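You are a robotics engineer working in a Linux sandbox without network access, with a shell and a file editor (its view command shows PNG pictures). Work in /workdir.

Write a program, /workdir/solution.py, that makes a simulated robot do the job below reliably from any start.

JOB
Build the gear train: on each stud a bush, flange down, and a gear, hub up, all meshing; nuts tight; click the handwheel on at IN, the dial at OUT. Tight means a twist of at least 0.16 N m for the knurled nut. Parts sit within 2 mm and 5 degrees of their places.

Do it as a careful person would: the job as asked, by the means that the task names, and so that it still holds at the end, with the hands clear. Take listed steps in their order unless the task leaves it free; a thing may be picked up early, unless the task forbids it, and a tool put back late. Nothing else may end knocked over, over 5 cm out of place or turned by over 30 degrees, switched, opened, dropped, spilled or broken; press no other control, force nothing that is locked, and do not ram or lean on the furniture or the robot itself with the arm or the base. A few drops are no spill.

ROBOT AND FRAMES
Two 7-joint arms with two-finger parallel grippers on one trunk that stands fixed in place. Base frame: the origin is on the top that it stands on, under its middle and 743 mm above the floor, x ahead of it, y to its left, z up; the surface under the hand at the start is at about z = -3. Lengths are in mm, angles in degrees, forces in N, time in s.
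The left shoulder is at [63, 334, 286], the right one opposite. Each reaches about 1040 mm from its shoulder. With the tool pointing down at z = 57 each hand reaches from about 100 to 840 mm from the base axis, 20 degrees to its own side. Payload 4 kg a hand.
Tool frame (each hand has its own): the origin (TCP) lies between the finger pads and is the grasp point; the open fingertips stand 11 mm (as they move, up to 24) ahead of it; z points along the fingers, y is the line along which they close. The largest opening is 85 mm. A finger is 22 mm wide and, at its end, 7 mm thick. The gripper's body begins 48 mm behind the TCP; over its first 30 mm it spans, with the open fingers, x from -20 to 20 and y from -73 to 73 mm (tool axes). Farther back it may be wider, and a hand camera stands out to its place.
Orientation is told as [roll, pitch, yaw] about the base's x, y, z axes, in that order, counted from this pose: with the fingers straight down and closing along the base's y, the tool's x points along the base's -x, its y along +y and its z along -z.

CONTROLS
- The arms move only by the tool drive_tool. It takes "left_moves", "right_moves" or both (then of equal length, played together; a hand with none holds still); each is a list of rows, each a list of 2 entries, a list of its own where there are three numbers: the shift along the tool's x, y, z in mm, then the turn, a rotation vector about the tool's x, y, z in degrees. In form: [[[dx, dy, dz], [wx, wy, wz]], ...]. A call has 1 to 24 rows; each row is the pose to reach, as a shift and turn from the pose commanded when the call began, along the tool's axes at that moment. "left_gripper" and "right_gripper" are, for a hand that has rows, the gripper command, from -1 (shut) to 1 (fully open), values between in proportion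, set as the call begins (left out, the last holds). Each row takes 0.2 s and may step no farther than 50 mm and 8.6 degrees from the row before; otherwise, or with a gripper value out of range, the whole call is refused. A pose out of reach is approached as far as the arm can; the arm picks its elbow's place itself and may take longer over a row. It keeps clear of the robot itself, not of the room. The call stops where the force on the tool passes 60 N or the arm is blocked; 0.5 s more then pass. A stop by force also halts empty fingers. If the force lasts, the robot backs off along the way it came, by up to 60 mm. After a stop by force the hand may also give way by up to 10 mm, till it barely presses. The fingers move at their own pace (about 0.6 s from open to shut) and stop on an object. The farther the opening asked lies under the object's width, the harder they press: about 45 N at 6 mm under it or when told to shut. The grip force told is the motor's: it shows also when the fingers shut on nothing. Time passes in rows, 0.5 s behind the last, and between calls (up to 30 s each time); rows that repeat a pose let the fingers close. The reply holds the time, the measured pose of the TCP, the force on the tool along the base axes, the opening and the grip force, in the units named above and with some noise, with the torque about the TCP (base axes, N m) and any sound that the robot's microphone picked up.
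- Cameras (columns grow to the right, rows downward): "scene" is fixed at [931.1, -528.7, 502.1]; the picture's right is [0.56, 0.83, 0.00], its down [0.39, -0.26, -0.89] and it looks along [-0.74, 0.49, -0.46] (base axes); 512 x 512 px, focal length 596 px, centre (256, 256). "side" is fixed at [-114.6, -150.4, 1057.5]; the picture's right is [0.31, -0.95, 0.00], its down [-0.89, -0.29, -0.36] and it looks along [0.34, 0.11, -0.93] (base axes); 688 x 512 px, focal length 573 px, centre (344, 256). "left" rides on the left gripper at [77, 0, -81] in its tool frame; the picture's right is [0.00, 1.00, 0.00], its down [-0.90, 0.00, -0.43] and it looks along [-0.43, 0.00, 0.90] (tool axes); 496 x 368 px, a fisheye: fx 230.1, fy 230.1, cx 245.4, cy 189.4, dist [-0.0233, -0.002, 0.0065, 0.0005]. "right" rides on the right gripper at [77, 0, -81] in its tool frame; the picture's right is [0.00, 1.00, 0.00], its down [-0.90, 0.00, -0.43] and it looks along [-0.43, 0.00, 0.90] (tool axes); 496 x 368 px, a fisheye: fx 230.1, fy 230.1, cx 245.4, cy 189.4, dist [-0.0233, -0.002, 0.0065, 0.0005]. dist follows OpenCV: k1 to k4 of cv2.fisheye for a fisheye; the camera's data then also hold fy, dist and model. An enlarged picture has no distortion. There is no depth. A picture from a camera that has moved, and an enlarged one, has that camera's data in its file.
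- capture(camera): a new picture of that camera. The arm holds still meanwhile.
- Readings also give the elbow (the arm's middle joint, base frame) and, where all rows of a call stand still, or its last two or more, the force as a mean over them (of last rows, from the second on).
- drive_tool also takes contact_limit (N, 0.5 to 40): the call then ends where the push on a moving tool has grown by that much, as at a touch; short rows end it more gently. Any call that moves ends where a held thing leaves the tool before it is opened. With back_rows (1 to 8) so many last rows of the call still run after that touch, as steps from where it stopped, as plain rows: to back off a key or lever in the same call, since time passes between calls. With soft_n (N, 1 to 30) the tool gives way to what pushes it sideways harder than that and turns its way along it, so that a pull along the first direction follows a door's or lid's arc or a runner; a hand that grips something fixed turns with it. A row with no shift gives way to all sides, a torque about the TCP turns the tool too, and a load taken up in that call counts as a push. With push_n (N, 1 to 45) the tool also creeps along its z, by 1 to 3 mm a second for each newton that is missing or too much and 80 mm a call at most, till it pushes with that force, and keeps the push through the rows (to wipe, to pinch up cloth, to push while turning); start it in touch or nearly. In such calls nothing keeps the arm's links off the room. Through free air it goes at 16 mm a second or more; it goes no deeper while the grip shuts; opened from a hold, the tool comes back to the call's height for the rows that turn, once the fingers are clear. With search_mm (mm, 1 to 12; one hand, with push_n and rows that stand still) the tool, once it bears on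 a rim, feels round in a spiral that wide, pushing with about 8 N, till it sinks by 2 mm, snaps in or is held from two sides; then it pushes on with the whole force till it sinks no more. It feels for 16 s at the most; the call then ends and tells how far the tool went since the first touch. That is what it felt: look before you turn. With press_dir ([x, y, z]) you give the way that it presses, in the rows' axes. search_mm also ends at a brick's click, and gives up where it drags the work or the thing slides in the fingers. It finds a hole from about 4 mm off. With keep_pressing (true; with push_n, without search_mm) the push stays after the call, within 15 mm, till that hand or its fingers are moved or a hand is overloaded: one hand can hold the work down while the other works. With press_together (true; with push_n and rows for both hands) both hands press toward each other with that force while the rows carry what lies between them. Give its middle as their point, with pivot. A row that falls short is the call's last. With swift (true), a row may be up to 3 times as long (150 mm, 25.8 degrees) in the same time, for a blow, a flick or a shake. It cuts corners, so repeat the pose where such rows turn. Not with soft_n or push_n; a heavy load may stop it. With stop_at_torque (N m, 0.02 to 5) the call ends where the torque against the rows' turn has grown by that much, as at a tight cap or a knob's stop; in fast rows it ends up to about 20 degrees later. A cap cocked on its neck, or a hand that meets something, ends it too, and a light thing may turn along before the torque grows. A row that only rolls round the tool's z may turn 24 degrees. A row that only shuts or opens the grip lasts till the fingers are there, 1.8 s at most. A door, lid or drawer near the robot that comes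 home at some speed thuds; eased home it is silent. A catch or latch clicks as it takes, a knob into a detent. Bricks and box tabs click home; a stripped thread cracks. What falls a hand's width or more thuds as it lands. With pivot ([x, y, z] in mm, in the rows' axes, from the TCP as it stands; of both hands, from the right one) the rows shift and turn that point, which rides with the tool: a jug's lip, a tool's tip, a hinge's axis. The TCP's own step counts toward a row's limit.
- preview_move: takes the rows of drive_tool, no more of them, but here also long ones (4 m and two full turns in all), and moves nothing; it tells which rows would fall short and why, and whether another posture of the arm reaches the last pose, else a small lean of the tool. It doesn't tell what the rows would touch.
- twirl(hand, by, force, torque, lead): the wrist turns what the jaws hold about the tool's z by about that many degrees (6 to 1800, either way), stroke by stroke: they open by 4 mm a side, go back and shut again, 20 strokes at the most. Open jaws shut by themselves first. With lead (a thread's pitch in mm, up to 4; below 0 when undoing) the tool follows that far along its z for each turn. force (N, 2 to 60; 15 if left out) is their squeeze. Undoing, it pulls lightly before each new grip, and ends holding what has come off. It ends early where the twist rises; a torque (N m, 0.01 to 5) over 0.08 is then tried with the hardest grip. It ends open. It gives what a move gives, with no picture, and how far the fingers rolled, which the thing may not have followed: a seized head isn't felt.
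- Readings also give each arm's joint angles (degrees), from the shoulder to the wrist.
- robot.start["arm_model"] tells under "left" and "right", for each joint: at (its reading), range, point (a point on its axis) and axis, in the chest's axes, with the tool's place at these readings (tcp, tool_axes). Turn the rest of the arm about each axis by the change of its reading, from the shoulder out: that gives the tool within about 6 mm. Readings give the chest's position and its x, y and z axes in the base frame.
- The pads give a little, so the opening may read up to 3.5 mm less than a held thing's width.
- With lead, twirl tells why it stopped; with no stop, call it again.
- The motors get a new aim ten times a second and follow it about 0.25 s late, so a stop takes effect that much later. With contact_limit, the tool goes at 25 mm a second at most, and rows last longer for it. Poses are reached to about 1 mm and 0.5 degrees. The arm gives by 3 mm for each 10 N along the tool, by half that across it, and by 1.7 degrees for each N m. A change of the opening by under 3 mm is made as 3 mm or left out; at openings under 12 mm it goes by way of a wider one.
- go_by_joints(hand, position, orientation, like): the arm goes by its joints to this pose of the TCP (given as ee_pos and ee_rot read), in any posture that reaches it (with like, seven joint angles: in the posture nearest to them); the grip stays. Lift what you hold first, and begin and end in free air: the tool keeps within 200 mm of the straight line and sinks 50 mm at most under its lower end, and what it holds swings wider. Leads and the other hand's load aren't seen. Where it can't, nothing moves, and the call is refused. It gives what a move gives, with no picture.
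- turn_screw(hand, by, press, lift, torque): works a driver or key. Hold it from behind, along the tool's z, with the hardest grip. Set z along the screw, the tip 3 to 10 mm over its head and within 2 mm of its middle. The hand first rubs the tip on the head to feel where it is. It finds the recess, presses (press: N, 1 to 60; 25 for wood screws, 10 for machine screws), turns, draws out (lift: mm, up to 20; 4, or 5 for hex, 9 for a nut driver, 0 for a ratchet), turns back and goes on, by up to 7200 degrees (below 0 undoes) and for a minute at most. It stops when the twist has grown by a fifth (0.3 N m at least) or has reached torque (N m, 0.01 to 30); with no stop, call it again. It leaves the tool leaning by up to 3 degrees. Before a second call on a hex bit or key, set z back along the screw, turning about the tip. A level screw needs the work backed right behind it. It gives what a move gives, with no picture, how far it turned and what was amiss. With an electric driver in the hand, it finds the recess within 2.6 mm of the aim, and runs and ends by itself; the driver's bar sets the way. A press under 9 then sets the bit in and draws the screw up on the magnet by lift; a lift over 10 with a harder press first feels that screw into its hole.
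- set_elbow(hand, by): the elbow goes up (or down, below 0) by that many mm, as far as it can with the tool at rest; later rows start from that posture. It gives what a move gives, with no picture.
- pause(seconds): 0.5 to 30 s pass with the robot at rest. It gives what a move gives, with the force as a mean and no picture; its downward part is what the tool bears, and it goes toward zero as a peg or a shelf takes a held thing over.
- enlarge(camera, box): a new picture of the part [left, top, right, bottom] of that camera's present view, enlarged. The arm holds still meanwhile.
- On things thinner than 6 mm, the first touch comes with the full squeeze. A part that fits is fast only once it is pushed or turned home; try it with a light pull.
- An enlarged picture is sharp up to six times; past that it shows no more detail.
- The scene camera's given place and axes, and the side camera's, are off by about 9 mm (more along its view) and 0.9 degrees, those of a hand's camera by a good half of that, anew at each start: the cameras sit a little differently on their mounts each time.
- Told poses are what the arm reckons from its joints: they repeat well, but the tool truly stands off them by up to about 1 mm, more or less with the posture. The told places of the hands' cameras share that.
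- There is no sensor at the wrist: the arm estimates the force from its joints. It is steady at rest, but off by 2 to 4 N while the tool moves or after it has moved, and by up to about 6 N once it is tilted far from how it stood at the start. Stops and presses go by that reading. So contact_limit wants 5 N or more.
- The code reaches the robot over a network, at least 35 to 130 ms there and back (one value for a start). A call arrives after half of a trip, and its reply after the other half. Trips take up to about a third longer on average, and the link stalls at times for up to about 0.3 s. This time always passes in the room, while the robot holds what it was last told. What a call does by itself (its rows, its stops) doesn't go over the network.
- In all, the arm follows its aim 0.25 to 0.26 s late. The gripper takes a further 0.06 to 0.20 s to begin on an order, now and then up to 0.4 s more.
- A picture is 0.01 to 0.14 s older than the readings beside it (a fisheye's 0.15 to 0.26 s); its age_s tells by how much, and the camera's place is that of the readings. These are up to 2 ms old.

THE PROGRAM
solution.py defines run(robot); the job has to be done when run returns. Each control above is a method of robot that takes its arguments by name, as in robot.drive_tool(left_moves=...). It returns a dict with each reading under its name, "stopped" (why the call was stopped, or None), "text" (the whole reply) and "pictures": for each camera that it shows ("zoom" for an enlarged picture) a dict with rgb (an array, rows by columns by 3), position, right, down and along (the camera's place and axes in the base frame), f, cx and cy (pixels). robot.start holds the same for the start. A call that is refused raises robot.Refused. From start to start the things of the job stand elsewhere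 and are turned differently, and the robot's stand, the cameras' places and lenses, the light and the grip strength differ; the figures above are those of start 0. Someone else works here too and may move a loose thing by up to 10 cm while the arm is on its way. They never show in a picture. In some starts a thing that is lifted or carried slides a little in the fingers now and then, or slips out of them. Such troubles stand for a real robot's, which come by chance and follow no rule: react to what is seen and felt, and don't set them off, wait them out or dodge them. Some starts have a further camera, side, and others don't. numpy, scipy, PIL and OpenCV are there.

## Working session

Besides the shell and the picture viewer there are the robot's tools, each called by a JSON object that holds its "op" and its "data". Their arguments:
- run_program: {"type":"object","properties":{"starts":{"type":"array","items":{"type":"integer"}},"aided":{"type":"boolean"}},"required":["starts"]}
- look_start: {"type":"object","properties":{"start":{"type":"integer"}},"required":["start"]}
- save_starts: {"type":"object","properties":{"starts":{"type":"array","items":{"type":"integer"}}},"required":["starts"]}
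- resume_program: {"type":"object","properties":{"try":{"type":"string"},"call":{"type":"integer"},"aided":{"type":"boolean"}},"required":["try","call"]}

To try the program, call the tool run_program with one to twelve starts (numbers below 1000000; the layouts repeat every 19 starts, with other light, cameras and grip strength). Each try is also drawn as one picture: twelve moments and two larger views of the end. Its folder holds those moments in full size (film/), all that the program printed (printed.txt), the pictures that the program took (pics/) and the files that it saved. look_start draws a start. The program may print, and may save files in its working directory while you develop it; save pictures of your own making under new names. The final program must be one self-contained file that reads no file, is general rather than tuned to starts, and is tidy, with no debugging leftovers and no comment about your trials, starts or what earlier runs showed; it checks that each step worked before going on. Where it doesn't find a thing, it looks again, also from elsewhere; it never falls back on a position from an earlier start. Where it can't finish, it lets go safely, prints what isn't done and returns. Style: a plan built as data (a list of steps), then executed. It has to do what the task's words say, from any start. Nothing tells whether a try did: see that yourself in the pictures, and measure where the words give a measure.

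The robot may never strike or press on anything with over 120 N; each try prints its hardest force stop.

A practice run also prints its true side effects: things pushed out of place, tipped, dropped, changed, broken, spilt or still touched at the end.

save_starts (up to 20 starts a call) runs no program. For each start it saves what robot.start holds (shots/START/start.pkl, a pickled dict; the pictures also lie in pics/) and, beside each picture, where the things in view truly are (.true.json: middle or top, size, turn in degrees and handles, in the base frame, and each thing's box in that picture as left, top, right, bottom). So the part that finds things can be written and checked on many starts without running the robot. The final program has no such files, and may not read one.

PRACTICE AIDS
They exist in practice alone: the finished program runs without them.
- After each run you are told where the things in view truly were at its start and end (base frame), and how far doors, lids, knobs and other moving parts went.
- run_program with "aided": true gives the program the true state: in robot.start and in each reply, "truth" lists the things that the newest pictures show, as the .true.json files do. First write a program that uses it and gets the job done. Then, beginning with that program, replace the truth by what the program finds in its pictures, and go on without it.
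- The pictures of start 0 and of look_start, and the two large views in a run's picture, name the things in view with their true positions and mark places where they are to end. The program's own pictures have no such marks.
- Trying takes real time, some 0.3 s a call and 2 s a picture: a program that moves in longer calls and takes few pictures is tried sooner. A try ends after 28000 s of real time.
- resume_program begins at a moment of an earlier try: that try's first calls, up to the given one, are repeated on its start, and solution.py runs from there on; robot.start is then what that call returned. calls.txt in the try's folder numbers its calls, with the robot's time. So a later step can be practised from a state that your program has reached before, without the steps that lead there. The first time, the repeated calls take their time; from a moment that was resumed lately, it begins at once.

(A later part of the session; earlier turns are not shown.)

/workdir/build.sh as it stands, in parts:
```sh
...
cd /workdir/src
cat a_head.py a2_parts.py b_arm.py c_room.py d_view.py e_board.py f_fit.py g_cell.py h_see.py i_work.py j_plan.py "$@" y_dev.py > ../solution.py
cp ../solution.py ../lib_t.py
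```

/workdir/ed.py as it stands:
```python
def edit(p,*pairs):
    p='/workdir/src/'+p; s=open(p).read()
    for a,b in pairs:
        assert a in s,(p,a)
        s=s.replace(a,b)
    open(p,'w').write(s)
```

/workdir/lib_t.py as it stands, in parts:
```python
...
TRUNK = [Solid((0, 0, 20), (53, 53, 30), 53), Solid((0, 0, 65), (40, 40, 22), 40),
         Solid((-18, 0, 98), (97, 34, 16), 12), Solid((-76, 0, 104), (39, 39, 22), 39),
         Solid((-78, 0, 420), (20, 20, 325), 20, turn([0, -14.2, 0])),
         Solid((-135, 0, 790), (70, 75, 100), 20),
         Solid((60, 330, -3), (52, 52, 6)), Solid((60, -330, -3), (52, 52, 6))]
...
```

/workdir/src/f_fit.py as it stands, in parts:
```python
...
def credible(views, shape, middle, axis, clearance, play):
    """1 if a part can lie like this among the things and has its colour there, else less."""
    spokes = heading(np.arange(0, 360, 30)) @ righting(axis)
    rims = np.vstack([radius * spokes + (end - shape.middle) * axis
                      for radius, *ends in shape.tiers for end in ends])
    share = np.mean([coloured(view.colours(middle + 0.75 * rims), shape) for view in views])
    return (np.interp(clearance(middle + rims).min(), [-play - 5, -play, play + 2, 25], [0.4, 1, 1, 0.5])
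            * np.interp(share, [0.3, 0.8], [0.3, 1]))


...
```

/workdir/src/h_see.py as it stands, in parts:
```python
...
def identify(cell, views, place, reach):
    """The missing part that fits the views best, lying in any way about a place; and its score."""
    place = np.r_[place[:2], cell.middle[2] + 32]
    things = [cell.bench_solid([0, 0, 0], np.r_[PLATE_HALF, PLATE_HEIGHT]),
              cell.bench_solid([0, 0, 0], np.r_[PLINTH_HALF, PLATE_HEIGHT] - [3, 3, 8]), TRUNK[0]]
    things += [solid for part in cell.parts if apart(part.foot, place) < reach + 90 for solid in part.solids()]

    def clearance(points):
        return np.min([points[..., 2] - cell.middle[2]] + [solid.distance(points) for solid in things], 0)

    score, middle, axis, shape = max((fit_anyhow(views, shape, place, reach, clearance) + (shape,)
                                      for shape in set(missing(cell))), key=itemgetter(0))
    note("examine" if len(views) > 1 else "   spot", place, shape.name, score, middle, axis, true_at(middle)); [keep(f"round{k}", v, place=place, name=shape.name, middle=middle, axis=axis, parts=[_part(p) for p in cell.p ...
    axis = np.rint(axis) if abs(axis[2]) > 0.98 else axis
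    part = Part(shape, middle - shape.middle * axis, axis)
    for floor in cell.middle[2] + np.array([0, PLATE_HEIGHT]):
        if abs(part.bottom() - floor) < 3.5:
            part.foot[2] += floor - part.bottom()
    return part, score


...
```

View /workdir/v/m.png

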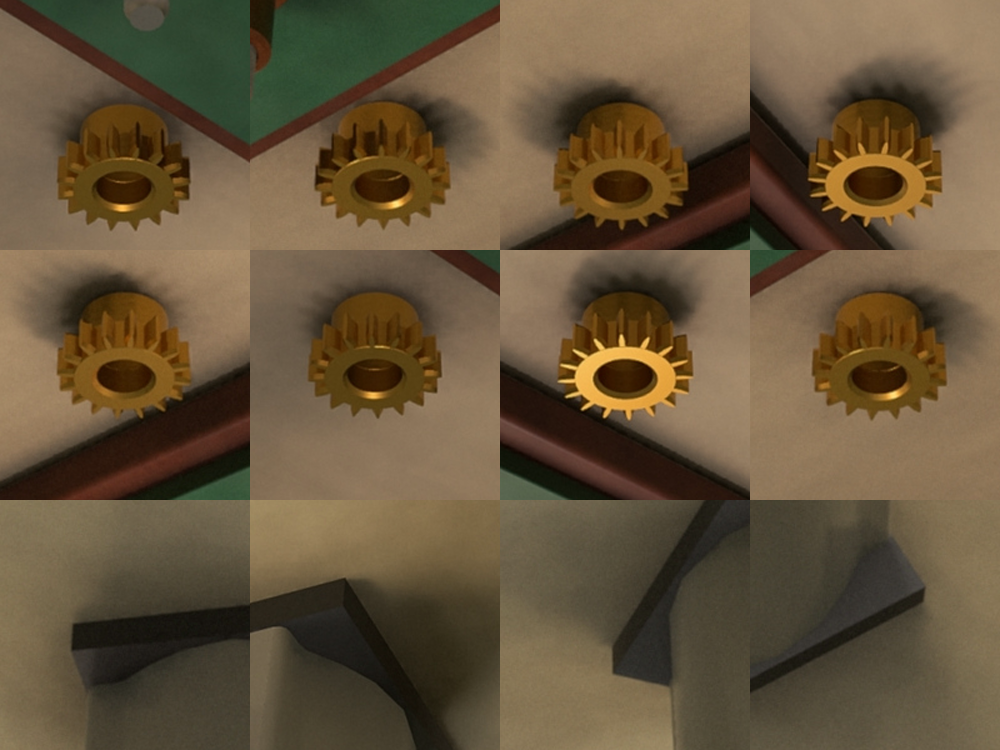

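```bash
cd /workdir && python - <<'E'
from ed import edit
edit('f_fit.py',("middle + 0.75 * rims","middle + 0.88 * rims"),("np.interp(share, [0.3, 0.8], [0.3, 1]))","max(share, 0.3) / 0.9)"))
edit('h_see.py',("- [3, 3, 8]), TRUNK[0]]","- [3, 3, 8]), TRUNK[0], *TRUNK[-2:]]"))
E
./build.sh; export OMP_NUM_THREADS=1; (for n in 0319 0451 0489 0539; do python t6.py "runs/020_start18/round0_$n*" : ; done;  python t6.py "runs/020_start16/round0_1080*" : ;python t6.py "runs/020_start10/round0_0709*" : ) > /tmp/a.txt & for n in 0567 0740 1021; do python t6.py "runs/020_start3/round0_$n*" : ; done; python t6.py "runs/020_start12/round0_1436*" :; wait; cat /tmp/a.txt
```

```text
0.53 3 0567 smalle 0 [(0, 0)] 0.3 6 s
0.51 3 0740 smalle 0 [(0, 0)] 0.3 6 s
0.51 3 1021 large  180 [(1, 173)] 0.32 11 s
0.34 12 1436 nut 116 [] 0.33 26 s
0.46 18 0319 bush 101 [(0, 99)] 0.2 17 s
0.48 18 0451 smalle 180 [(35, 90)] 0.4 9 s
0.46 18 0489 smalle 180 [(34, 90)] 0.39 6 s
0.52 18 0539 smalle 180 [(14, 136)] 0.4 12 s
0.44 16 1080 bush 103 [] 0.25 7 s
0.49 10 0709 large  180 [(36, 83)] 0.32 6 s
```

```bash
cd /workdir && wc -l src/*.py && cat build.sh && cat src/a_head.py src/a2_parts.py src/b_arm.py
```

```text
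   71 src/a2_parts.py
   84 src/a_head.py
  131 src/b_arm.py
  100 src/c_room.py
   59 src/d_view.py
   26 src/e_board.py
  191 src/f_fit.py
  322 src/g_cell.py
  340 src/h_see.py
  366 src/i_work.py
   48 src/j_plan.py
    1 src/x_cut.py
   54 src/x_exp1.py
   15 src/x_exp2.py
   35 src/x_exp3.py
   27 src/x_tumble.py
   62 src/y_dev.py
 1932 total
#!/bin/bash
cd /workdir/src
cat a_head.py a2_parts.py b_arm.py c_room.py d_view.py e_board.py f_fit.py g_cell.py h_see.py i_work.py j_plan.py "$@" y_dev.py > ../solution.py
cp ../solution.py ../lib_t.py
"""Builds the gear train: bushes, gears, knurled nuts, handwheel and dial.

Lengths are in mm, angles in degrees, places in the base frame unless told otherwise.
"""
import contextlib
import itertools
from dataclasses import dataclass, field, replace
from operator import itemgetter

import cv2
import numpy as np
from scipy import ndimage
from scipy.optimize import least_squares
from scipy.spatial.transform import Rotation

UP = np.array([0.0, 0.0, 1.0])
POINTING_DOWN = np.diag([-1.0, 1.0, -1.0])


class Trouble(Exception):
    """A step did not work out this time."""


class Hopeless(Trouble):
    """Another attempt would not help."""


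class Dropped(Trouble):
    """The held part has left the fingers."""

    def __init__(self, part):
        super().__init__(f"the {part.shape.name} is not in the fingers any more")
        self.part = part


# ---------------------------------------------------------------- geometry

def unit(v):
    return v / (np.linalg.norm(v, axis=-1, keepdims=True) + 1e-12)


def turn(vector):
    return Rotation.from_rotvec(vector, degrees=True).as_matrix()


def turn_vector(matrix):
    return Rotation.from_matrix(matrix).as_rotvec(degrees=True)


def righting(axis):
    """The least turn that makes an axis point up."""
    hinge = np.cross(axis, UP)
    return turn(unit(hinge + [1e-7, 0, 0]) * np.degrees(np.arctan2(np.linalg.norm(hinge), axis[2])))


def apply(matrices, vectors):
    return (matrices @ np.asarray(vectors, float)[..., None])[..., 0]


def tool_axes(yaw, lean=0.0):
    """Tool axes for a yaw, and a lean about the closing line that lifts the camera's side."""
    yaw, lean = np.broadcast_arrays(np.asarray(yaw, float), np.asarray(lean, float))
    return turn(yaw[..., None] * UP) @ turn(lean[..., None] * [0, 1, 0]) @ POINTING_DOWN


def heading(angle):
    angle = np.radians(angle)
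    return np.stack([np.cos(angle), np.sin(angle), np.zeros_like(angle)], -1)


def bearing(v):
    return np.degrees(np.arctan2(v[..., 1], v[..., 0]))


def apart(a, b):
    """Distance as seen from above."""
    return np.linalg.norm(np.asarray(a)[..., :2] - np.asarray(b)[..., :2], axis=-1)


def combinations(*choices):
    """Every combination of the choices, as one flat array for each of them."""
    return [grid.ravel() for grid in np.meshgrid(*choices, indexing="ij")]


# ---------------------------------------------------------------- the kit

@dataclass(frozen=True)
class Shape:
    """A round part, measured along its axis from its foot. Levels are heights over the plate."""
    name: str
    height: float
    rings: tuple                # (radius, height) of the circular edges that show from above
    drums: tuple                # (radius, from, to) of its smooth cylinders; the first is the one to grip
    tiers: tuple = ()           # (radius, from, to) of all its cylinders, roughly
    bores: tuple = ()           # (radius, height) of the circles on its flat faces
    tints: tuple = ((-0.08, 0.14), (-0.06, 0.26))   # ranges of red over green and of green over blue
    grip_height: float = 0.0    # the fingertips stay this far above the foot
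    caught: float = 0.0         # with its foot under this level, it has passed the rim it goes over
    home: float = 0.0           # the level of its foot in the finished train
    teeth: int = 0

    @property
    def width(self):
        return 2 * self.drums[0][0]

    @property
    def radius(self):
        return max(self.tiers + self.drums)[0]

    @property
    def middle(self):
        return self.tiers[-1][2] / 2

    def depth(self, upness):
        """How far it reaches under its foot, given the upward part of its axis."""
        slant = np.sqrt(max(1 - upness ** 2, 0))
        return max(radius * slant - end * upness for radius, *ends in self.tiers for end in ends)

    def all_round(self):
        """A rougher model that holds from every side."""
        rims = tuple((radius, end) for radius, *ends in self.tiers for end in ends)
        return replace(self, rings=self.bores + rims, drums=self.tiers)


# With teeth of module 2, a gear's pitch radius equals their number. All have the same hub.
GEARS = [Shape(f"{name} gear", 21, rings=((7.45, 20.4), (12.1, 19.8), (11.2, 21)), drums=((12.1, 9, 19.8),),
               tiers=((teeth + 2, 0, 9), (12.1, 9, 21)),
               bores=((7.45, 0), (7.45, 21), (teeth - 2.8, 0), (teeth - 2.8, 9)),
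               tints=((-0.03, 0.33), (0.25, 1)), grip_height=10.5, caught=22, home=2.8, teeth=teeth)
         for name, teeth in zip(("smallest", "small", "medium", "large", "largest"), range(16, 33, 4))]
BUSH = Shape("bush", 24.5, rings=((4.3, 24), (6.2, 24.5), (7, 23.2), (10.4, 2.8)),
             drums=((7, 3, 23.2), (10.4, 0, 2.8)), tiers=((10.4, 0, 2.8), (7, 2.8, 24.3)),
             bores=((4.3, 0), (4.3, 24.3)), tints=((0.18, 0.6), (0.19, 0.65)),
             grip_height=8, caught=18, home=0)
NUT = Shape("nut", 16, rings=((4.4, 15.7), (11.1, 16), (11.5, 0.8)), drums=((11.5, 0.8, 15),),
            tiers=((9.6, 0, 3.3), (11.4, 3.3, 16)), bores=((4.4, 0), (4.4, 16)), grip_height=4, caught=34, home=24.5)
HANDWHEEL = Shape("handwheel", 43, rings=((24.9, 17.8), (23, 19.8), (24.9, 10.5)),
                  drums=((24.9, 10.5, 17.8), (15, 0, 10.5)), tiers=((15, 0, 10), (24.6, 10, 19.5)),
                  bores=((12.3, 0),), tints=((0.27, 0.7), (0, 0.3)), grip_height=5, caught=21.5, home=18.2)
DIAL = Shape("dial", 20, rings=((20.2, 20), (22, 18.6), (22, 8.5)), drums=((22, 8.5, 18.6), (15, 0, 8.5)),
             tiers=((15, 0, 8.5), (22, 8.5, 19.5)), bores=((12.3, 0), (20.2, 20)),
             grip_height=5, caught=21.5, home=18.2)
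KIT = [BUSH] * 5 + GEARS + [NUT] * 3 + [HANDWHEEL, DIAL]
KNOB, KNOB_CIRCLE = Shape("knob", 43, rings=((2.5, 43), (5, 40)), drums=((5, 28, 40),)), 19
WHEEL_FACE = 20     # height of the flat top of the handwheel and of the dial
THREAD_PITCH, NUT_TORQUE = 1.25, 0.25

PLATE_HALF, PLINTH_HALF, PLATE_HEIGHT = np.array([130, 55]), np.array([144, 69]), 24.0
LABELS = [((-90, -43), (16, 10)), ((0, -47), (41, 6)), ((91, -43), (22, 10))]
PLAIN_STUD = Shape("stud", 24, rings=((2.9, 24), (4, 22.4)), drums=((4, 18, 22.4),))
THREADED_STUD = Shape("stud", 36.6, rings=((3.1, 36.6), (4, 34.9)), drums=((4, 28, 34.9),))
STUDS = [PLAIN_STUD] + [THREADED_STUD] * 3 + [PLAIN_STUD]    # from IN to OUT
BENCH_HALF = np.array([636, 395])


# ---------------------------------------------------------------- arm model

# Spheres that cover a stretched arm: joints before it, sideways, height over the shoulder, radius.
ARM_SPHERES = np.array([
    (0, 0, -250, 56), (0, 0, -200, 56), (0, 0, -150, 54), (0, 0, -100, 54), (1, -14, -50, 56),
    (1, -22, 0, 56), (2, 34, 0, 56), (2, 42, 65, 52), (2, 28, 130, 54), (2, 12, 185, 54),
    (3, 12, 240, 54), (3, 28, 295, 54), (3, 42, 355, 52), (3, 34, 421, 56), (4, -24, 421, 56),
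    (4, -32, 480, 48), (4, -20, 535, 46), (4, -4, 585, 44), (5, 0, 635, 44), (5, 16, 685, 44),
    (5, 24, 735, 46), (6, -26, 735, 46), (6, -18, 785, 44), (6, 0, 830, 44)], float)
COLUMN = 6      # so many of them stand over the arm's foot
FOREARM = 17    # from this one on they can meet that column
# Spheres that cover the gripper's body and the cameras, in the tool frame.
HAND_SPHERES = np.array([
    (0, 0, -175, 46), (0, 0, -140, 45), (0, 0, -108, 43), (0, -18, -68, 24), (0, 18, -68, 24),
    (52, -26, -160, 27), (52, 26, -160, 27), (84, 0, -96, 27), (-40, 0, -115, 24)], float)


def fingertip(opening):
    """How far the fingertips stand ahead of the TCP."""
    return float(np.interp(opening, [0, 15, 30, 45, 60, 72, 85],
                           [24.3, 24.0, 23.0, 21.2, 18.3, 15.2, 11.0]))


def finger_spheres(opening):
    tip, y = fingertip(opening), opening / 2
    one = np.array([
        (-7, y + 3.5, tip - 4, 5), (7, y + 3.5, tip - 4, 5), (0, y + 3.5, tip - 20, 11.5),
        (0, y + 10, tip - 42, 16), (0, 30 + 0.55 * y, tip - 64, 20), (0, 46, -80, 22)])
    return np.vstack([one, one * [1, -1, 1, 1]])


class Arm:
    """Kinematics of one arm, for whole batches of postures at a time."""

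    def __init__(self, name, model, chest):
        self.name = name
        self.low, self.high = np.array(model["range"]).T
        points = np.vstack([model["point"], model["tcp"]]) + chest
        axes = unit(np.vstack([model["axis"], model["tool_axes"]]))
        for j, angle in enumerate(model["at"]):
            back = turn(-angle * axes[j])
            points[j + 1:] = (points[j + 1:] - points[j]) @ back.T + points[j]
            axes[j + 1:] = axes[j + 1:] @ back.T
        self.points, self.tcp = points[:7], points[7]
        self.axes, self.hand = axes[:7], Rotation.from_matrix(axes[7:].T).as_matrix()
        self.shoulder = np.r_[points[0, :2], points[1, 2]]
        self.lengths = np.diff(points[[1, 3, 5, 7], 2])
        side = np.sign(self.shoulder[1])
        self.body = self.shoulder + ARM_SPHERES[:, :3] * [0, side, 1]

    def links(self, q):
        """Turn and shift of the foot and each link, away from the stretched arm."""
        q = np.atleast_2d(q)
        turns, shifts = [np.tile(np.eye(3), (len(q), 1, 1))], [np.zeros((len(q), 3))]
        for j in range(7):
            step = turn(q[:, j, None] * self.axes[j])
            shifts.append(shifts[-1] + apply(turns[-1], self.points[j] - step @ self.points[j]))
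            turns.append(turns[-1] @ step)
        return np.stack(turns, 1), np.stack(shifts, 1)

    def tool(self, q):
        turns, shifts = self.links(q)
        return turns[:, 7] @ self.tcp + shifts[:, 7], turns[:, 7] @ self.hand

    def spheres(self, q, opening, load=None):
        """Centres and radii of the spheres that cover the arm and, if given, its load."""
        turns, shifts = self.links(q)
        link = ARM_SPHERES[:, 0].astype(int)
        hand = np.vstack([HAND_SPHERES, finger_spheres(opening)] + ([] if load is None else [load]))
        stretched = hand[:, :3] @ self.hand.T + self.tcp
        centres = [apply(turns[:, link], self.body) + shifts[:, link],
                   stretched @ turns[:, 7].transpose(0, 2, 1) + shifts[:, 7:]]
        return np.concatenate(centres, 1), np.r_[ARM_SPHERES[:, 3], hand[:, 3]]

    def slack(self, q):
        """How far the nearest joint is from its stop."""
        return np.minimum(q - self.low, self.high - q).min(-1)

    def follow(self, q, places, axes, rounds=5):
        """The postures next to q that give these tool poses, and which of them do."""
        q = np.array(q, float, ndmin=2)
        for _ in range(rounds):
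            turns, shifts = self.links(q)
            tcp = turns[:, 7] @ self.tcp + shifts[:, 7]
            twist = turn_vector(axes @ (turns[:, 7] @ self.hand).transpose(0, 2, 1))
            miss = np.hstack([places - tcp, 300 * np.radians(twist)])
            spin = apply(turns[:, :7], self.axes)
            lever = tcp[:, None] - apply(turns[:, :7], self.points) - shifts[:, :7]
            rates = np.concatenate([np.cross(spin, lever), 300 * spin], 2)
            normal = rates.transpose(0, 2, 1) @ rates + 30 * np.eye(6)
            q += np.clip(np.degrees(rates @ np.linalg.solve(normal, miss[..., None]))[..., 0], -25, 25)
        return q, (np.linalg.norm(miss, axis=1) < 1) & (self.slack(q) > 2)

    def postures(self, places, axes, swivels=(0, -25, 25, -50, 50, -75, 75)):
        """All kinds of postures for a batch of tool poses, and the pose that each one serves."""
        upper, fore, hand = self.lengths
        reach = places - hand * axes[:, :, 2] - self.shoulder
        span = np.linalg.norm(reach, axis=1)
        index, swivel = combinations(np.flatnonzero((span > 240) & (span < upper + fore - 3)),
                                     np.radians(swivels))
        if not len(index):
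            return np.zeros((0, 7)), index
        reach, span = reach[index], span[index, None]
        along = reach / span
        level = unit(np.cross(along, UP))
        out = np.cos(swivel)[:, None] * np.cross(level, along) + np.sin(swivel)[:, None] * level
        cosine = (upper ** 2 + span ** 2 - fore ** 2) / (2 * upper * span)
        first = cosine * along + np.sqrt(1 - cosine ** 2) * out
        second = unit(reach - upper * first)
        hinge = unit(np.cross(first, second))
        bend = np.degrees(np.arccos(np.sum(first * second, 1, keepdims=True)))
        forearm = np.stack([np.cross(hinge, second), hinge, second], 1)
        shoulders = self.ball_joint(np.stack([np.cross(hinge, first), hinge, first], 2))
        wrists = self.ball_joint(forearm @ axes[index] @ self.hand.T)
        q = np.vstack([np.hstack([s, bend, w]) for s in shoulders for w in wrists])
        q, index = q * np.sign(self.axes.sum(1)), np.tile(index, 4)
        keep = self.slack(q) > 0
        if not keep.any():
            return q[keep], index[keep]
        q, good = self.follow(q[keep], places[index[keep]], axes[index[keep]], 4)
        return q[good], index[keep][good]

    @staticmethod
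    def ball_joint(m):
        """Both sets of z, y, z angles that make up these turns."""
        a = np.arctan2(m[:, 1, 2], m[:, 0, 2])
        rest = np.cos(a)[:, None] * m[:, 1] - np.sin(a)[:, None] * m[:, 0]
        one = np.degrees([a, np.arccos(np.clip(m[:, 2, 2], -1, 1)), np.arctan2(rest[:, 0], rest[:, 1])]).T
        return one, (one * [1, -1, 1] + [0, 180, 0]) % 360 - 180
```

```bash
cd /workdir && cat src/c_room.py src/d_view.py src/g_cell.py
```

```text
# ---------------------------------------------------------------- obstacles and paths

@dataclass
class Solid:
    """A box whose edges along its third axis are rounded; fully rounded, it is a cylinder."""
    centre: tuple
    half: tuple
    rounding: float = 0.0
    axes: np.ndarray = field(default_factory=lambda: np.eye(3))

    def distance(self, points):
        over = np.abs((points - self.centre) @ self.axes) - self.half
        flat = self.corner(over[..., 0] + self.rounding, over[..., 1] + self.rounding)
        return self.corner(flat - self.rounding, over[..., 2])

    @staticmethod
    def corner(a, b):
        return np.hypot(np.maximum(a, 0), np.maximum(b, 0)) + np.minimum(np.maximum(a, b), 0)


# The robot's mast (foot, neck, plate, boss, pole, head) and the plates under its arms.
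TRUNK = [Solid((0, 0, 20), (53, 53, 30), 53), Solid((0, 0, 65), (40, 40, 22), 40),
         Solid((-18, 0, 98), (97, 34, 16), 12), Solid((-76, 0, 104), (39, 39, 22), 39),
         Solid((-78, 0, 420), (20, 20, 325), 20, turn([0, -14.2, 0])),
         Solid((-135, 0, 790), (70, 75, 100), 20),
         Solid((60, 330, -3), (52, 52, 6)), Solid((60, -330, -3), (52, 52, 6))]
MAST_SPHERES = np.array([(0, 0, 20, 60), (0, 0, 65, 45), (-135, 0, 790, 110)]
                        + [(x, 0, 100, 40) for x in (-78, -40, 0, 30, 55)]
                        + [(-0.253 * z, 0, 112 + z, 22) for z in range(0, 620, 20)])


def sphere_gaps(centres, radii, others, other_radii):
    """For each posture of a batch, the least gap between two sets of spheres."""
    squares = (np.sum(centres ** 2, -1)[..., None] + np.sum(others ** 2, -1)[..., None, :]
               - 2 * centres @ np.swapaxes(others, -1, -2))
    return (np.sqrt(np.maximum(squares, 0)) - radii[:, None] - other_radii).min((-2, -1))


def between(a, b, step=2.5):
    return np.linspace(a, b, int(np.abs(b - a).max() / step) + 2)


def find_path(arm, start, goal, gaps, rng, wanted=25.0):
    """Joint waypoints from start to goal along which gaps(postures) stays wide enough."""
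    ends = np.array([start, goal])
    at_ends = gaps(ends)

    def free(q):
        away = np.linalg.norm(q[:, None] - ends, axis=-1)
        return gaps(q) > np.minimum((at_ends - 2 + 0.25 * away).min(1), wanted)

    def grow(tree, aim):
        nodes, parents = tree
        near = int(np.argmin(np.linalg.norm(np.array(nodes) - aim, axis=1)))
        steps = between(nodes[near], aim)[1:]
        clear = free(steps)
        count = len(steps) if clear.all() else int(np.argmin(clear) * 0.8)
        if count:
            nodes.append(steps[count - 1])
            parents.append(near)
        return count > 0, clear.all()

    def branch(tree):
        chain = [len(tree[0]) - 1]
        while chain[-1]:
            chain.append(tree[1][chain[-1]])
        return [tree[0][i] for i in chain]

    if free(between(start, goal)).all():
        return [start, goal]
    trees = ([start], [0]), ([goal], [0])
    for attempt in range(700):
        own, other = trees[attempt % 2], trees[1 - attempt % 2]
        aim = start + rng.random(7) * (goal - start) + rng.normal(0, 12 + attempt / 10, 7)
        if grow(own, np.clip(aim, arm.low + 5, arm.high - 5))[0] and grow(other, own[0][-1])[1]:
            break
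    else:
        return None
    path = branch(trees[0])[::-1] + branch(trees[1])[1:]
    for _ in range(60):
        i, j = np.sort(rng.integers(0, len(path) - 1, 2))
        a, b = (path[k] + rng.random() * (path[k + 1] - path[k]) for k in (i, j))
        if i < j and free(between(a, b)).all():
            path = path[:i + 1] + [a, b] + path[j + 1:]
    short = [0]
    while short[-1] < len(path) - 1:
        short.append(next(j for j in range(len(path) - 1, short[-1], -1)
                          if j == short[-1] + 1 or free(between(path[short[-1]], path[j])).all()))
    return [path[i] for i in short]


def gentle_legs(arm, a, b):
    """Splits a joint move till the tool neither swings wide nor sinks on any leg."""
    places = arm.tool(np.linspace(a, b, 15))[0]
    swing = np.linalg.norm(places - np.linspace(places[0], places[-1], 15), axis=1).max()
    if swing < 170 and places[:, 2].min() > places[[0, -1], 2].min() - 35:
        return [b]
    return gentle_legs(arm, a, (a + b) / 2) + gentle_legs(arm, (a + b) / 2, b)


# ---------------------------------------------------------------- pictures

class View:
    """A picture and its camera. The mount is a shift and a turn that correct the told place."""

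    def __init__(self, picture, mount=None):
        self.rgb = np.asarray(picture["rgb"], np.float32)
        self.size = np.array(self.rgb.shape[1::-1])
        self.f = np.array([picture["f"], picture.get("fy", picture["f"])])
        self.centre = np.array([picture["cx"], picture["cy"]])
        self.lens = np.r_[1, picture["dist"]][::-1] if picture.get("model") == "fisheye" else None
        told = np.column_stack([picture["right"], picture["down"], picture["along"]])
        self.told = np.array(picture["position"], float), Rotation.from_matrix(told).as_matrix()
        self.remount(np.zeros(6) if mount is None else mount)

    def remount(self, mount):
        self.place = self.told[0] + self.told[1] @ mount[:3]
        self.axes = self.told[1] @ turn(mount[3:6])
        return self

    def pixels(self, points):
        local = (np.asarray(points, float) - self.place) @ self.axes
        if self.lens is None:
            return self.centre + self.f * local[..., :2] / np.maximum(local[..., 2:], 1e-3)
        angle = np.arctan2(np.hypot(local[..., :1], local[..., 1:2]), local[..., 2:])
        return self.centre + self.f * unit(local[..., :2]) * angle * np.polyval(self.lens, angle ** 2)

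    def shows(self, points, border=0):
        pixels = self.pixels(points)
        inside = ((pixels >= border) & (pixels < self.size - 1 - border)).all(-1)
        return inside & (unit(points - self.place) @ self.axes[:, 2] > 0.5)

    def colours(self, points):
        return sample(self.rgb, self.pixels(points))


def sample(image, pixels):
    """The image's values at an array of pixel places."""
    flat = np.asarray(pixels, np.float32).reshape(-1, np.atleast_2d(pixels).shape[-2], 2)
    values = cv2.remap(image, flat, None, cv2.INTER_LINEAR, borderMode=cv2.BORDER_REPLICATE)
    return values.reshape(pixels.shape[:-1] + image.shape[2:])


def level_grid(centre, reach, step):
    """Points on a level square about the centre; x grows along a row, y along a column."""
    line = np.arange(-round(reach / step), round(reach / step) + 1) * step
    x, y = np.meshgrid(line, line)
    return np.asarray(centre, float) + np.dstack([x, y, np.zeros_like(x)])


def tint(rgb, a, b):
    """How much colour channel a outweighs channel b, from -1 to 1."""
    return (rgb[..., a] - rgb[..., b]) / (rgb[..., a] + rgb[..., b] + 10)


def peak(values):
    return np.unravel_index(np.argmax(values), values.shape)


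# ---------------------------------------------------------------- the robot in its room

@dataclass(eq=False)
class Part:
    shape: Shape
    foot: np.ndarray
    axis: np.ndarray = field(default_factory=UP.copy)
    mark: np.ndarray = field(default_factory=lambda: np.zeros(3))   # toward a tooth or the knob
    stud: int = None                                                # where it is fitted

    def carried(self, place, axes):
        return Part(self.shape, place + axes @ self.foot, axes @ self.axis, axes @ self.mark)

    def upright(self):
        return self.axis[2] > 0.99

    def middle(self):
        return self.foot + self.axis * self.shape.middle

    def bottom(self):
        return self.foot[2] - self.shape.depth(self.axis[2])

    def solids(self):
        shape = self.shape
        if not self.upright():
            size = np.hypot(shape.radius, shape.height / 2)
            return [Solid(self.middle(), (size,) * 3, size)]
        tiers = [(shape.width / 2, shape.height), (shape.radius, shape.drums[0][1])]
        return [Solid(self.foot + UP * top / 2, (r, r, top / 2), r) for r, top in tiers]


@dataclass
class Way:
    """A way in for one hand: tool poses and postures, from free air to the work."""
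    cost: float
    hand: "Hand"
    opening: float
    places: np.ndarray
    axes: np.ndarray
    postures: np.ndarray


class Hand:
    """One arm with its gripper and camera."""

    def __init__(self, name, robot, readings):
        self.name, self.robot, self.readings = name, robot, readings
        self.arm = Arm(name, readings["arm_model"][name], readings["chest position"])
        self.aim = self.pose()
        self.lens = View(readings["pictures"][name])
        self.eye = self.aim[1].T @ (self.lens.place - self.aim[0]), self.aim[1].T @ self.lens.axes
        self.mount = np.zeros(6)
        self.studs = None       # their feet, as this arm reckons places
        self.load = None        # the held part, in the tool frame
        self.way_out = []       # places that lead back to free air
        self.settled = True

    def reading(self, what):
        return np.array(self.readings[f"{self.name}_{what}"], float)

    def joints(self):
        return self.reading("joint angles")

    def width(self):
        return float(self.reading("width"))

    def pose(self):
        axes = Rotation.from_euler("xyz", self.reading("ee_rot"), degrees=True).as_matrix()
        return self.reading("ee_pos"), axes @ POINTING_DOWN

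    def held(self):
        return self.load.carried(*self.pose())

    def hold(self, part):
        place, axes = self.pose()
        self.load = part.carried(-place @ axes, axes.T)

    def level(self):
        """How high the held part's foot is above the plate."""
        return self.held().foot[2] - self.studs[0, 2]

    def spheres(self, q=None, opening=None):
        load = self.load and [np.r_[self.load.middle(), self.load.shape.radius + 2]]
        return self.arm.spheres(self.joints() if q is None else q, opening or self.width(), load)

    def act(self, control, **arguments):
        """Runs a control that moves the arm and notes where it has ended."""
        reply = getattr(self.robot, control)(**arguments)
        self.readings.update(reply)
        self.aim, self.settled = self.pose(), False
        if self.load and ("left the tool" in str(reply["stopped"]) or self.width() < 0.4 * self.load.shape.width):
            part, self.load = self.held(), None
            self.grip(part.shape.width + 12)
            raise Dropped(part)
        return reply

    def swing(self, q):
        (place,), (axes,) = self.arm.tool(q)
        angles = Rotation.from_matrix(axes @ POINTING_DOWN).as_euler("xyz", degrees=True)
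        reply = self.act("go_by_joints", hand=self.name, position=place.tolist(),
                         orientation=angles.tolist(), like=q.tolist())
        if reply["stopped"]:
            raise Trouble(reply["stopped"])
        self.aim = place, axes

    def rows(self, place, axes, step):
        shift, twist = (place - self.aim[0]) @ self.aim[1], turn_vector(self.aim[1].T @ axes)
        count = min(int(max(np.linalg.norm(shift) / step, np.linalg.norm(twist) / 7)) + 1, 24)
        return [[(shift * k / count).tolist(), (twist * k / count).tolist()] for k in range(1, count + 1)]

    def glide(self, place, axes=None, step=25, opening=None, **manner):
        """Moves the tool in a straight line."""
        start, axes = self.aim[0], self.aim[1] if axes is None else axes
        manner[f"{self.name}_moves"] = self.rows(place, axes, step)
        if opening is not None:
            manner[f"{self.name}_gripper"] = float(np.clip(opening / 42.5 - 1, -1, 1))
        reply = self.act("drive_tool", **manner)
        if not reply["stopped"] and "push_n" not in manner:
            self.aim = place, axes
        elif "on the row's line" in str(reply["stopped"]):
            line = unit(place - start)
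            self.aim = start + line * (line @ (self.aim[0] - start)), axes
        return reply

    def can_glide(self, places, axes):
        rows = [self.rows(place, turned, np.inf)[-1] for place, turned in zip(places, axes)]
        return "fall short" not in self.robot.preview_move(**{f"{self.name}_moves": rows})["text"]

    def grip(self, opening):
        return self.glide(self.aim[0], opening=opening)

    def withdraw(self):
        while self.way_out:
            self.glide(self.way_out.pop(0))

    def settle(self):
        if not self.settled:
            self.readings.update(self.robot.pause(seconds=0.5))
            self.settled = True

    def outlook(self, place, axes):
        """The camera as it stands with the tool at this pose."""
        self.lens.told = place + axes @ self.eye[0], axes @ self.eye[1]
        return self.lens.remount(self.mount)

    def look(self):
        self.settle()
        return View(self.robot.capture(camera=self.name)["pictures"][self.name], self.mount)

    def close_up(self, place, reach):
        """An enlarged picture of what lies within the reach of a place."""
        self.settle()
        lens = self.outlook(*self.pose())
        if not lens.shows(place):
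            raise Trouble("the place to look at is out of the camera's view")
        half = int(np.clip(reach * lens.f[0] / np.linalg.norm(place - lens.place), 36, 180))
        u, v = np.clip(lens.pixels(place), half, lens.size - half).astype(int).tolist()
        reply = self.robot.enlarge(camera=self.name, box=[u - half, v - half, u + half, v + half])
        return View(reply["pictures"]["zoom"], self.mount)


class Cell:
    """What is known of the bench and the things on it, and safe travel among them."""

    CRUISE = 85     # on their travels the arms stay this far above the bench, plus a margin

    def __init__(self, robot):
        self.robot = robot
        readings = dict(robot.start)
        self.hands = [Hand(name, robot, readings) for name in ("left", "right")]
        self.middle, self.yaw = None, None      # of the bench top, where the board is fixed
        self.parts = []
        self.clutter = []                       # unknown things that were felt
        self.lost = None                        # a part that went missing, as last seen
        self.train = None                       # the gear for each stud
        self.attempt = 0                        # at the present step
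        self.rng = np.random.default_rng(0)

    def whim(self, count):
        """Chance costs, so that another attempt goes about it in another way."""
        return self.rng.uniform(0, 25 * self.attempt, count)

    def fitted(self, shape, stud):
        return next((part for part in self.parts if part.shape is shape and part.stud == stud), None)

    def expect_below(self, part):
        """Notes where a part that has left the fingers is to be looked for first."""
        spans = apart(self.hands[0].studs, part.foot)
        if spans.min() < 5 and part.foot[2] < self.middle[2] + PLATE_HEIGHT + 55:
            self.parts.append(Part(part.shape, part.foot, stud=int(spans.argmin())))
        else:
            self.lost = part

    def other(self, hand):
        return self.hands[hand is self.hands[0]]

    def on_bench(self, points):
        """Places in the bench's frame: x from IN to OUT, y toward the wall behind it."""
        return (points - self.middle) @ turn(self.yaw * UP)

    def bench_solid(self, centre, half):
        axes = turn(self.yaw * UP)
        return Solid(self.middle + axes @ centre, half, 0, axes)

    def board(self):
        return self.bench_solid([0, 0, 0], np.r_[PLINTH_HALF, PLATE_HEIGHT])

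    def gaps(self, hand, q, opening=None, things=None, alone=False):
        """The least gap to anything for each posture. Given the things on the bench to keep clear
        of, the hand may go low; if alone, the other arm is taken to make way."""
        centres, radii = hand.spheres(q, opening)
        others, other_radii = self.other(hand).spheres()
        if alone:
            others, other_radii = others[:, :COLUMN], other_radii[:COLUMN]
            others[..., :2] = others[0, 0, :2]
        wrist = len(ARM_SPHERES) - 1
        gaps = [sphere_gaps(centres[:, FOREARM:], radii[FOREARM:], centres[:, :COLUMN], radii[:COLUMN]),
                sphere_gaps(centres[:, wrist:], radii[wrist:], centres[:, COLUMN:14], radii[COLUMN:14])]
        centres, radii = centres[:, COLUMN:], radii[COLUMN:]
        gaps.append(sphere_gaps(centres, radii, others, other_radii))
        local = self.on_bench(centres)
        room = [BENCH_HALF[1] + 30 - local[..., 1], BENCH_HALF[0] + 110 + local[..., 0],
                self.bench_solid([1250, 0, 0], (500, 600, 250)).distance(centres)]
        room += [solid.distance(centres) for solid in TRUNK]
        gaps.append((np.min(room, 0) - radii).min(1))
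        heights = local[..., 2] - radii
        if things is None:
            return np.min(gaps + [heights.min(1) - self.CRUISE], 0)
        low = slice(wrist - COLUMN, -1 if hand.load else None)
        gaps += [heights[:, :low.start].min(1) - 45, (heights + 50 * (radii < 15))[:, low].min(1)]
        gaps += [2 * (solid.distance(centres[:, low]) - radii[low]).min(1) for solid in things]
        return np.min(gaps, 0)

    def things_near(self, places, skip=()):
        parts = [part for part in self.parts if part not in skip and apart(part.foot, places).min() < 260]
        return [self.board()] + self.clutter + [solid for part in parts for solid in part.solids()]

    def ways(self, hand, places, axes, costs, opening=None, things=None):
        """The clear ones among candidate rows of tool poses, each in its best postures."""
        axes = np.broadcast_to(axes if axes.ndim == 4 else axes[:, None], places.shape + (3,))
        q, index = hand.arm.postures(places[:, -1], axes[:, -1])
        postures, gaps = np.zeros((len(q), 0, 7)), np.full(len(q), 60.0)
        for k in reversed(range(places.shape[1])):
            if not len(q):
                return []
            q, good = hand.arm.follow(q, places[index, k], axes[index, k])
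            gaps = np.minimum(gaps, self.gaps(hand, q, opening, things if k else None, alone=True))
            keep = good & (gaps > 2)
            q, index, gaps = q[keep], index[keep], gaps[keep]
            postures = np.concatenate([q[:, None], postures[keep]], 1)
        costs = (np.broadcast_to(costs, len(places))[index] + 900 / (gaps + 3)
                 + 300 / hand.arm.slack(postures).min(1) + np.abs(postures[:, -1, 1]) / 8
                 + np.linalg.norm(q - hand.joints(), axis=1) / 10)
        return [Way(costs[i], hand, opening, places[index[i]], axes[index[i]], postures[i])
                for i in np.argsort(costs)[:60]]

    def hidden(self, view, points, hand=None, q=None, margin=0.0):
        """Which points the robot hides from a camera, with one arm in posture q if given."""
        bodies = [each.spheres(q if each is hand else None) for each in self.hands]
        centres = np.vstack([body[0][0] for body in bodies] + [MAST_SPHERES[:, :3]]) - view.place
        radii = np.concatenate([body[1] for body in bodies] + [MAST_SPHERES[:, 3]])
        ranges = np.linalg.norm(centres, axis=1)
        ahead = ranges > radii + margin + 8
        along = unit(points - view.place) @ centres[ahead].T
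        reach = np.linalg.norm(points - view.place, axis=-1, keepdims=True)
        nearest = np.clip(along, 0, reach)
        misses = ranges[ahead] ** 2 - 2 * nearest * along + nearest ** 2
        return (misses < (radii + margin)[ahead] ** 2).any(-1)

    def travel(self, hand, goal):
        """Takes the arm to a posture, if there is a path."""
        path = find_path(hand.arm, hand.joints(), goal, lambda q: self.gaps(hand, q), self.rng)
        try:
            for a, b in itertools.pairwise(path or []):
                for q in gentle_legs(hand.arm, a, b):
                    hand.swing(q)
        except self.robot.Refused:
            note("refused leg", hand.name, hand.joints(), q, hand.arm.tool([hand.joints(), q])[0].ravel(), self.gaps(hand, between(hand.joints(), q)).min())
            return False
        return path is not None

    def make_room(self, hand, postures, wanted=70):
        """Parks the other arm if it stands too near these postures or the path to them."""
        idle = self.other(hand)
        path = between(hand.joints(), postures[0], 15)

        def room(q, postures):
            centres, radii = hand.spheres(postures)
            return sphere_gaps(*idle.spheres(q), np.vstack(centres), np.tile(radii, len(centres)))

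        if room(idle.joints(), postures) > wanted and room(idle.joints(), path) > wanted / 2:
            return
        q = np.column_stack(combinations(np.arange(-165, 166, 15), [-25, 0, 25, 50], [0], [45, 90, 120],
                                         [0], [0], [idle.joints()[6]])).astype(float)
        q[:, 5] = np.minimum(180 - q[:, 1] - q[:, 3], 110)
        q = q[self.gaps(idle, q) > 15]
        costs = (np.linalg.norm(q - idle.joints(), axis=1) / 5 + self.whim(len(q))
                 - np.interp(room(q, postures), [-100, 30, wanted, 250], [-2600, 0, 100, 200])
                 - np.minimum(room(q, path), 250) / 2
                 - np.minimum(apart(idle.arm.tool(q)[0], self.middle), 600) / 4)
        for i in np.argsort(costs)[:4]:
            if self.travel(idle, q[i]):
                return

    def enter(self, ways, what):
        """Travels to the start of the best way that the robot can follow, and returns it."""
        tried = []
        for way in sorted(ways, key=lambda way: way.cost):
            hand = way.hand
            if len(tried) == 8:
                break
            if any(old.hand is hand and np.abs(old.postures - way.postures).max() < 20 for old in tried):
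                continue
            tried.append(way)
            self.make_room(hand, way.postures)
            if self.gaps(hand, way.postures, things=[]).min() < 0 or not self.travel(hand, way.postures[0]):
                continue
            if len(way.places) == 1 or hand.can_glide(way.places[1:], way.axes[1:]):
                return way
        raise Trouble(f"no clear way to {what}")
```

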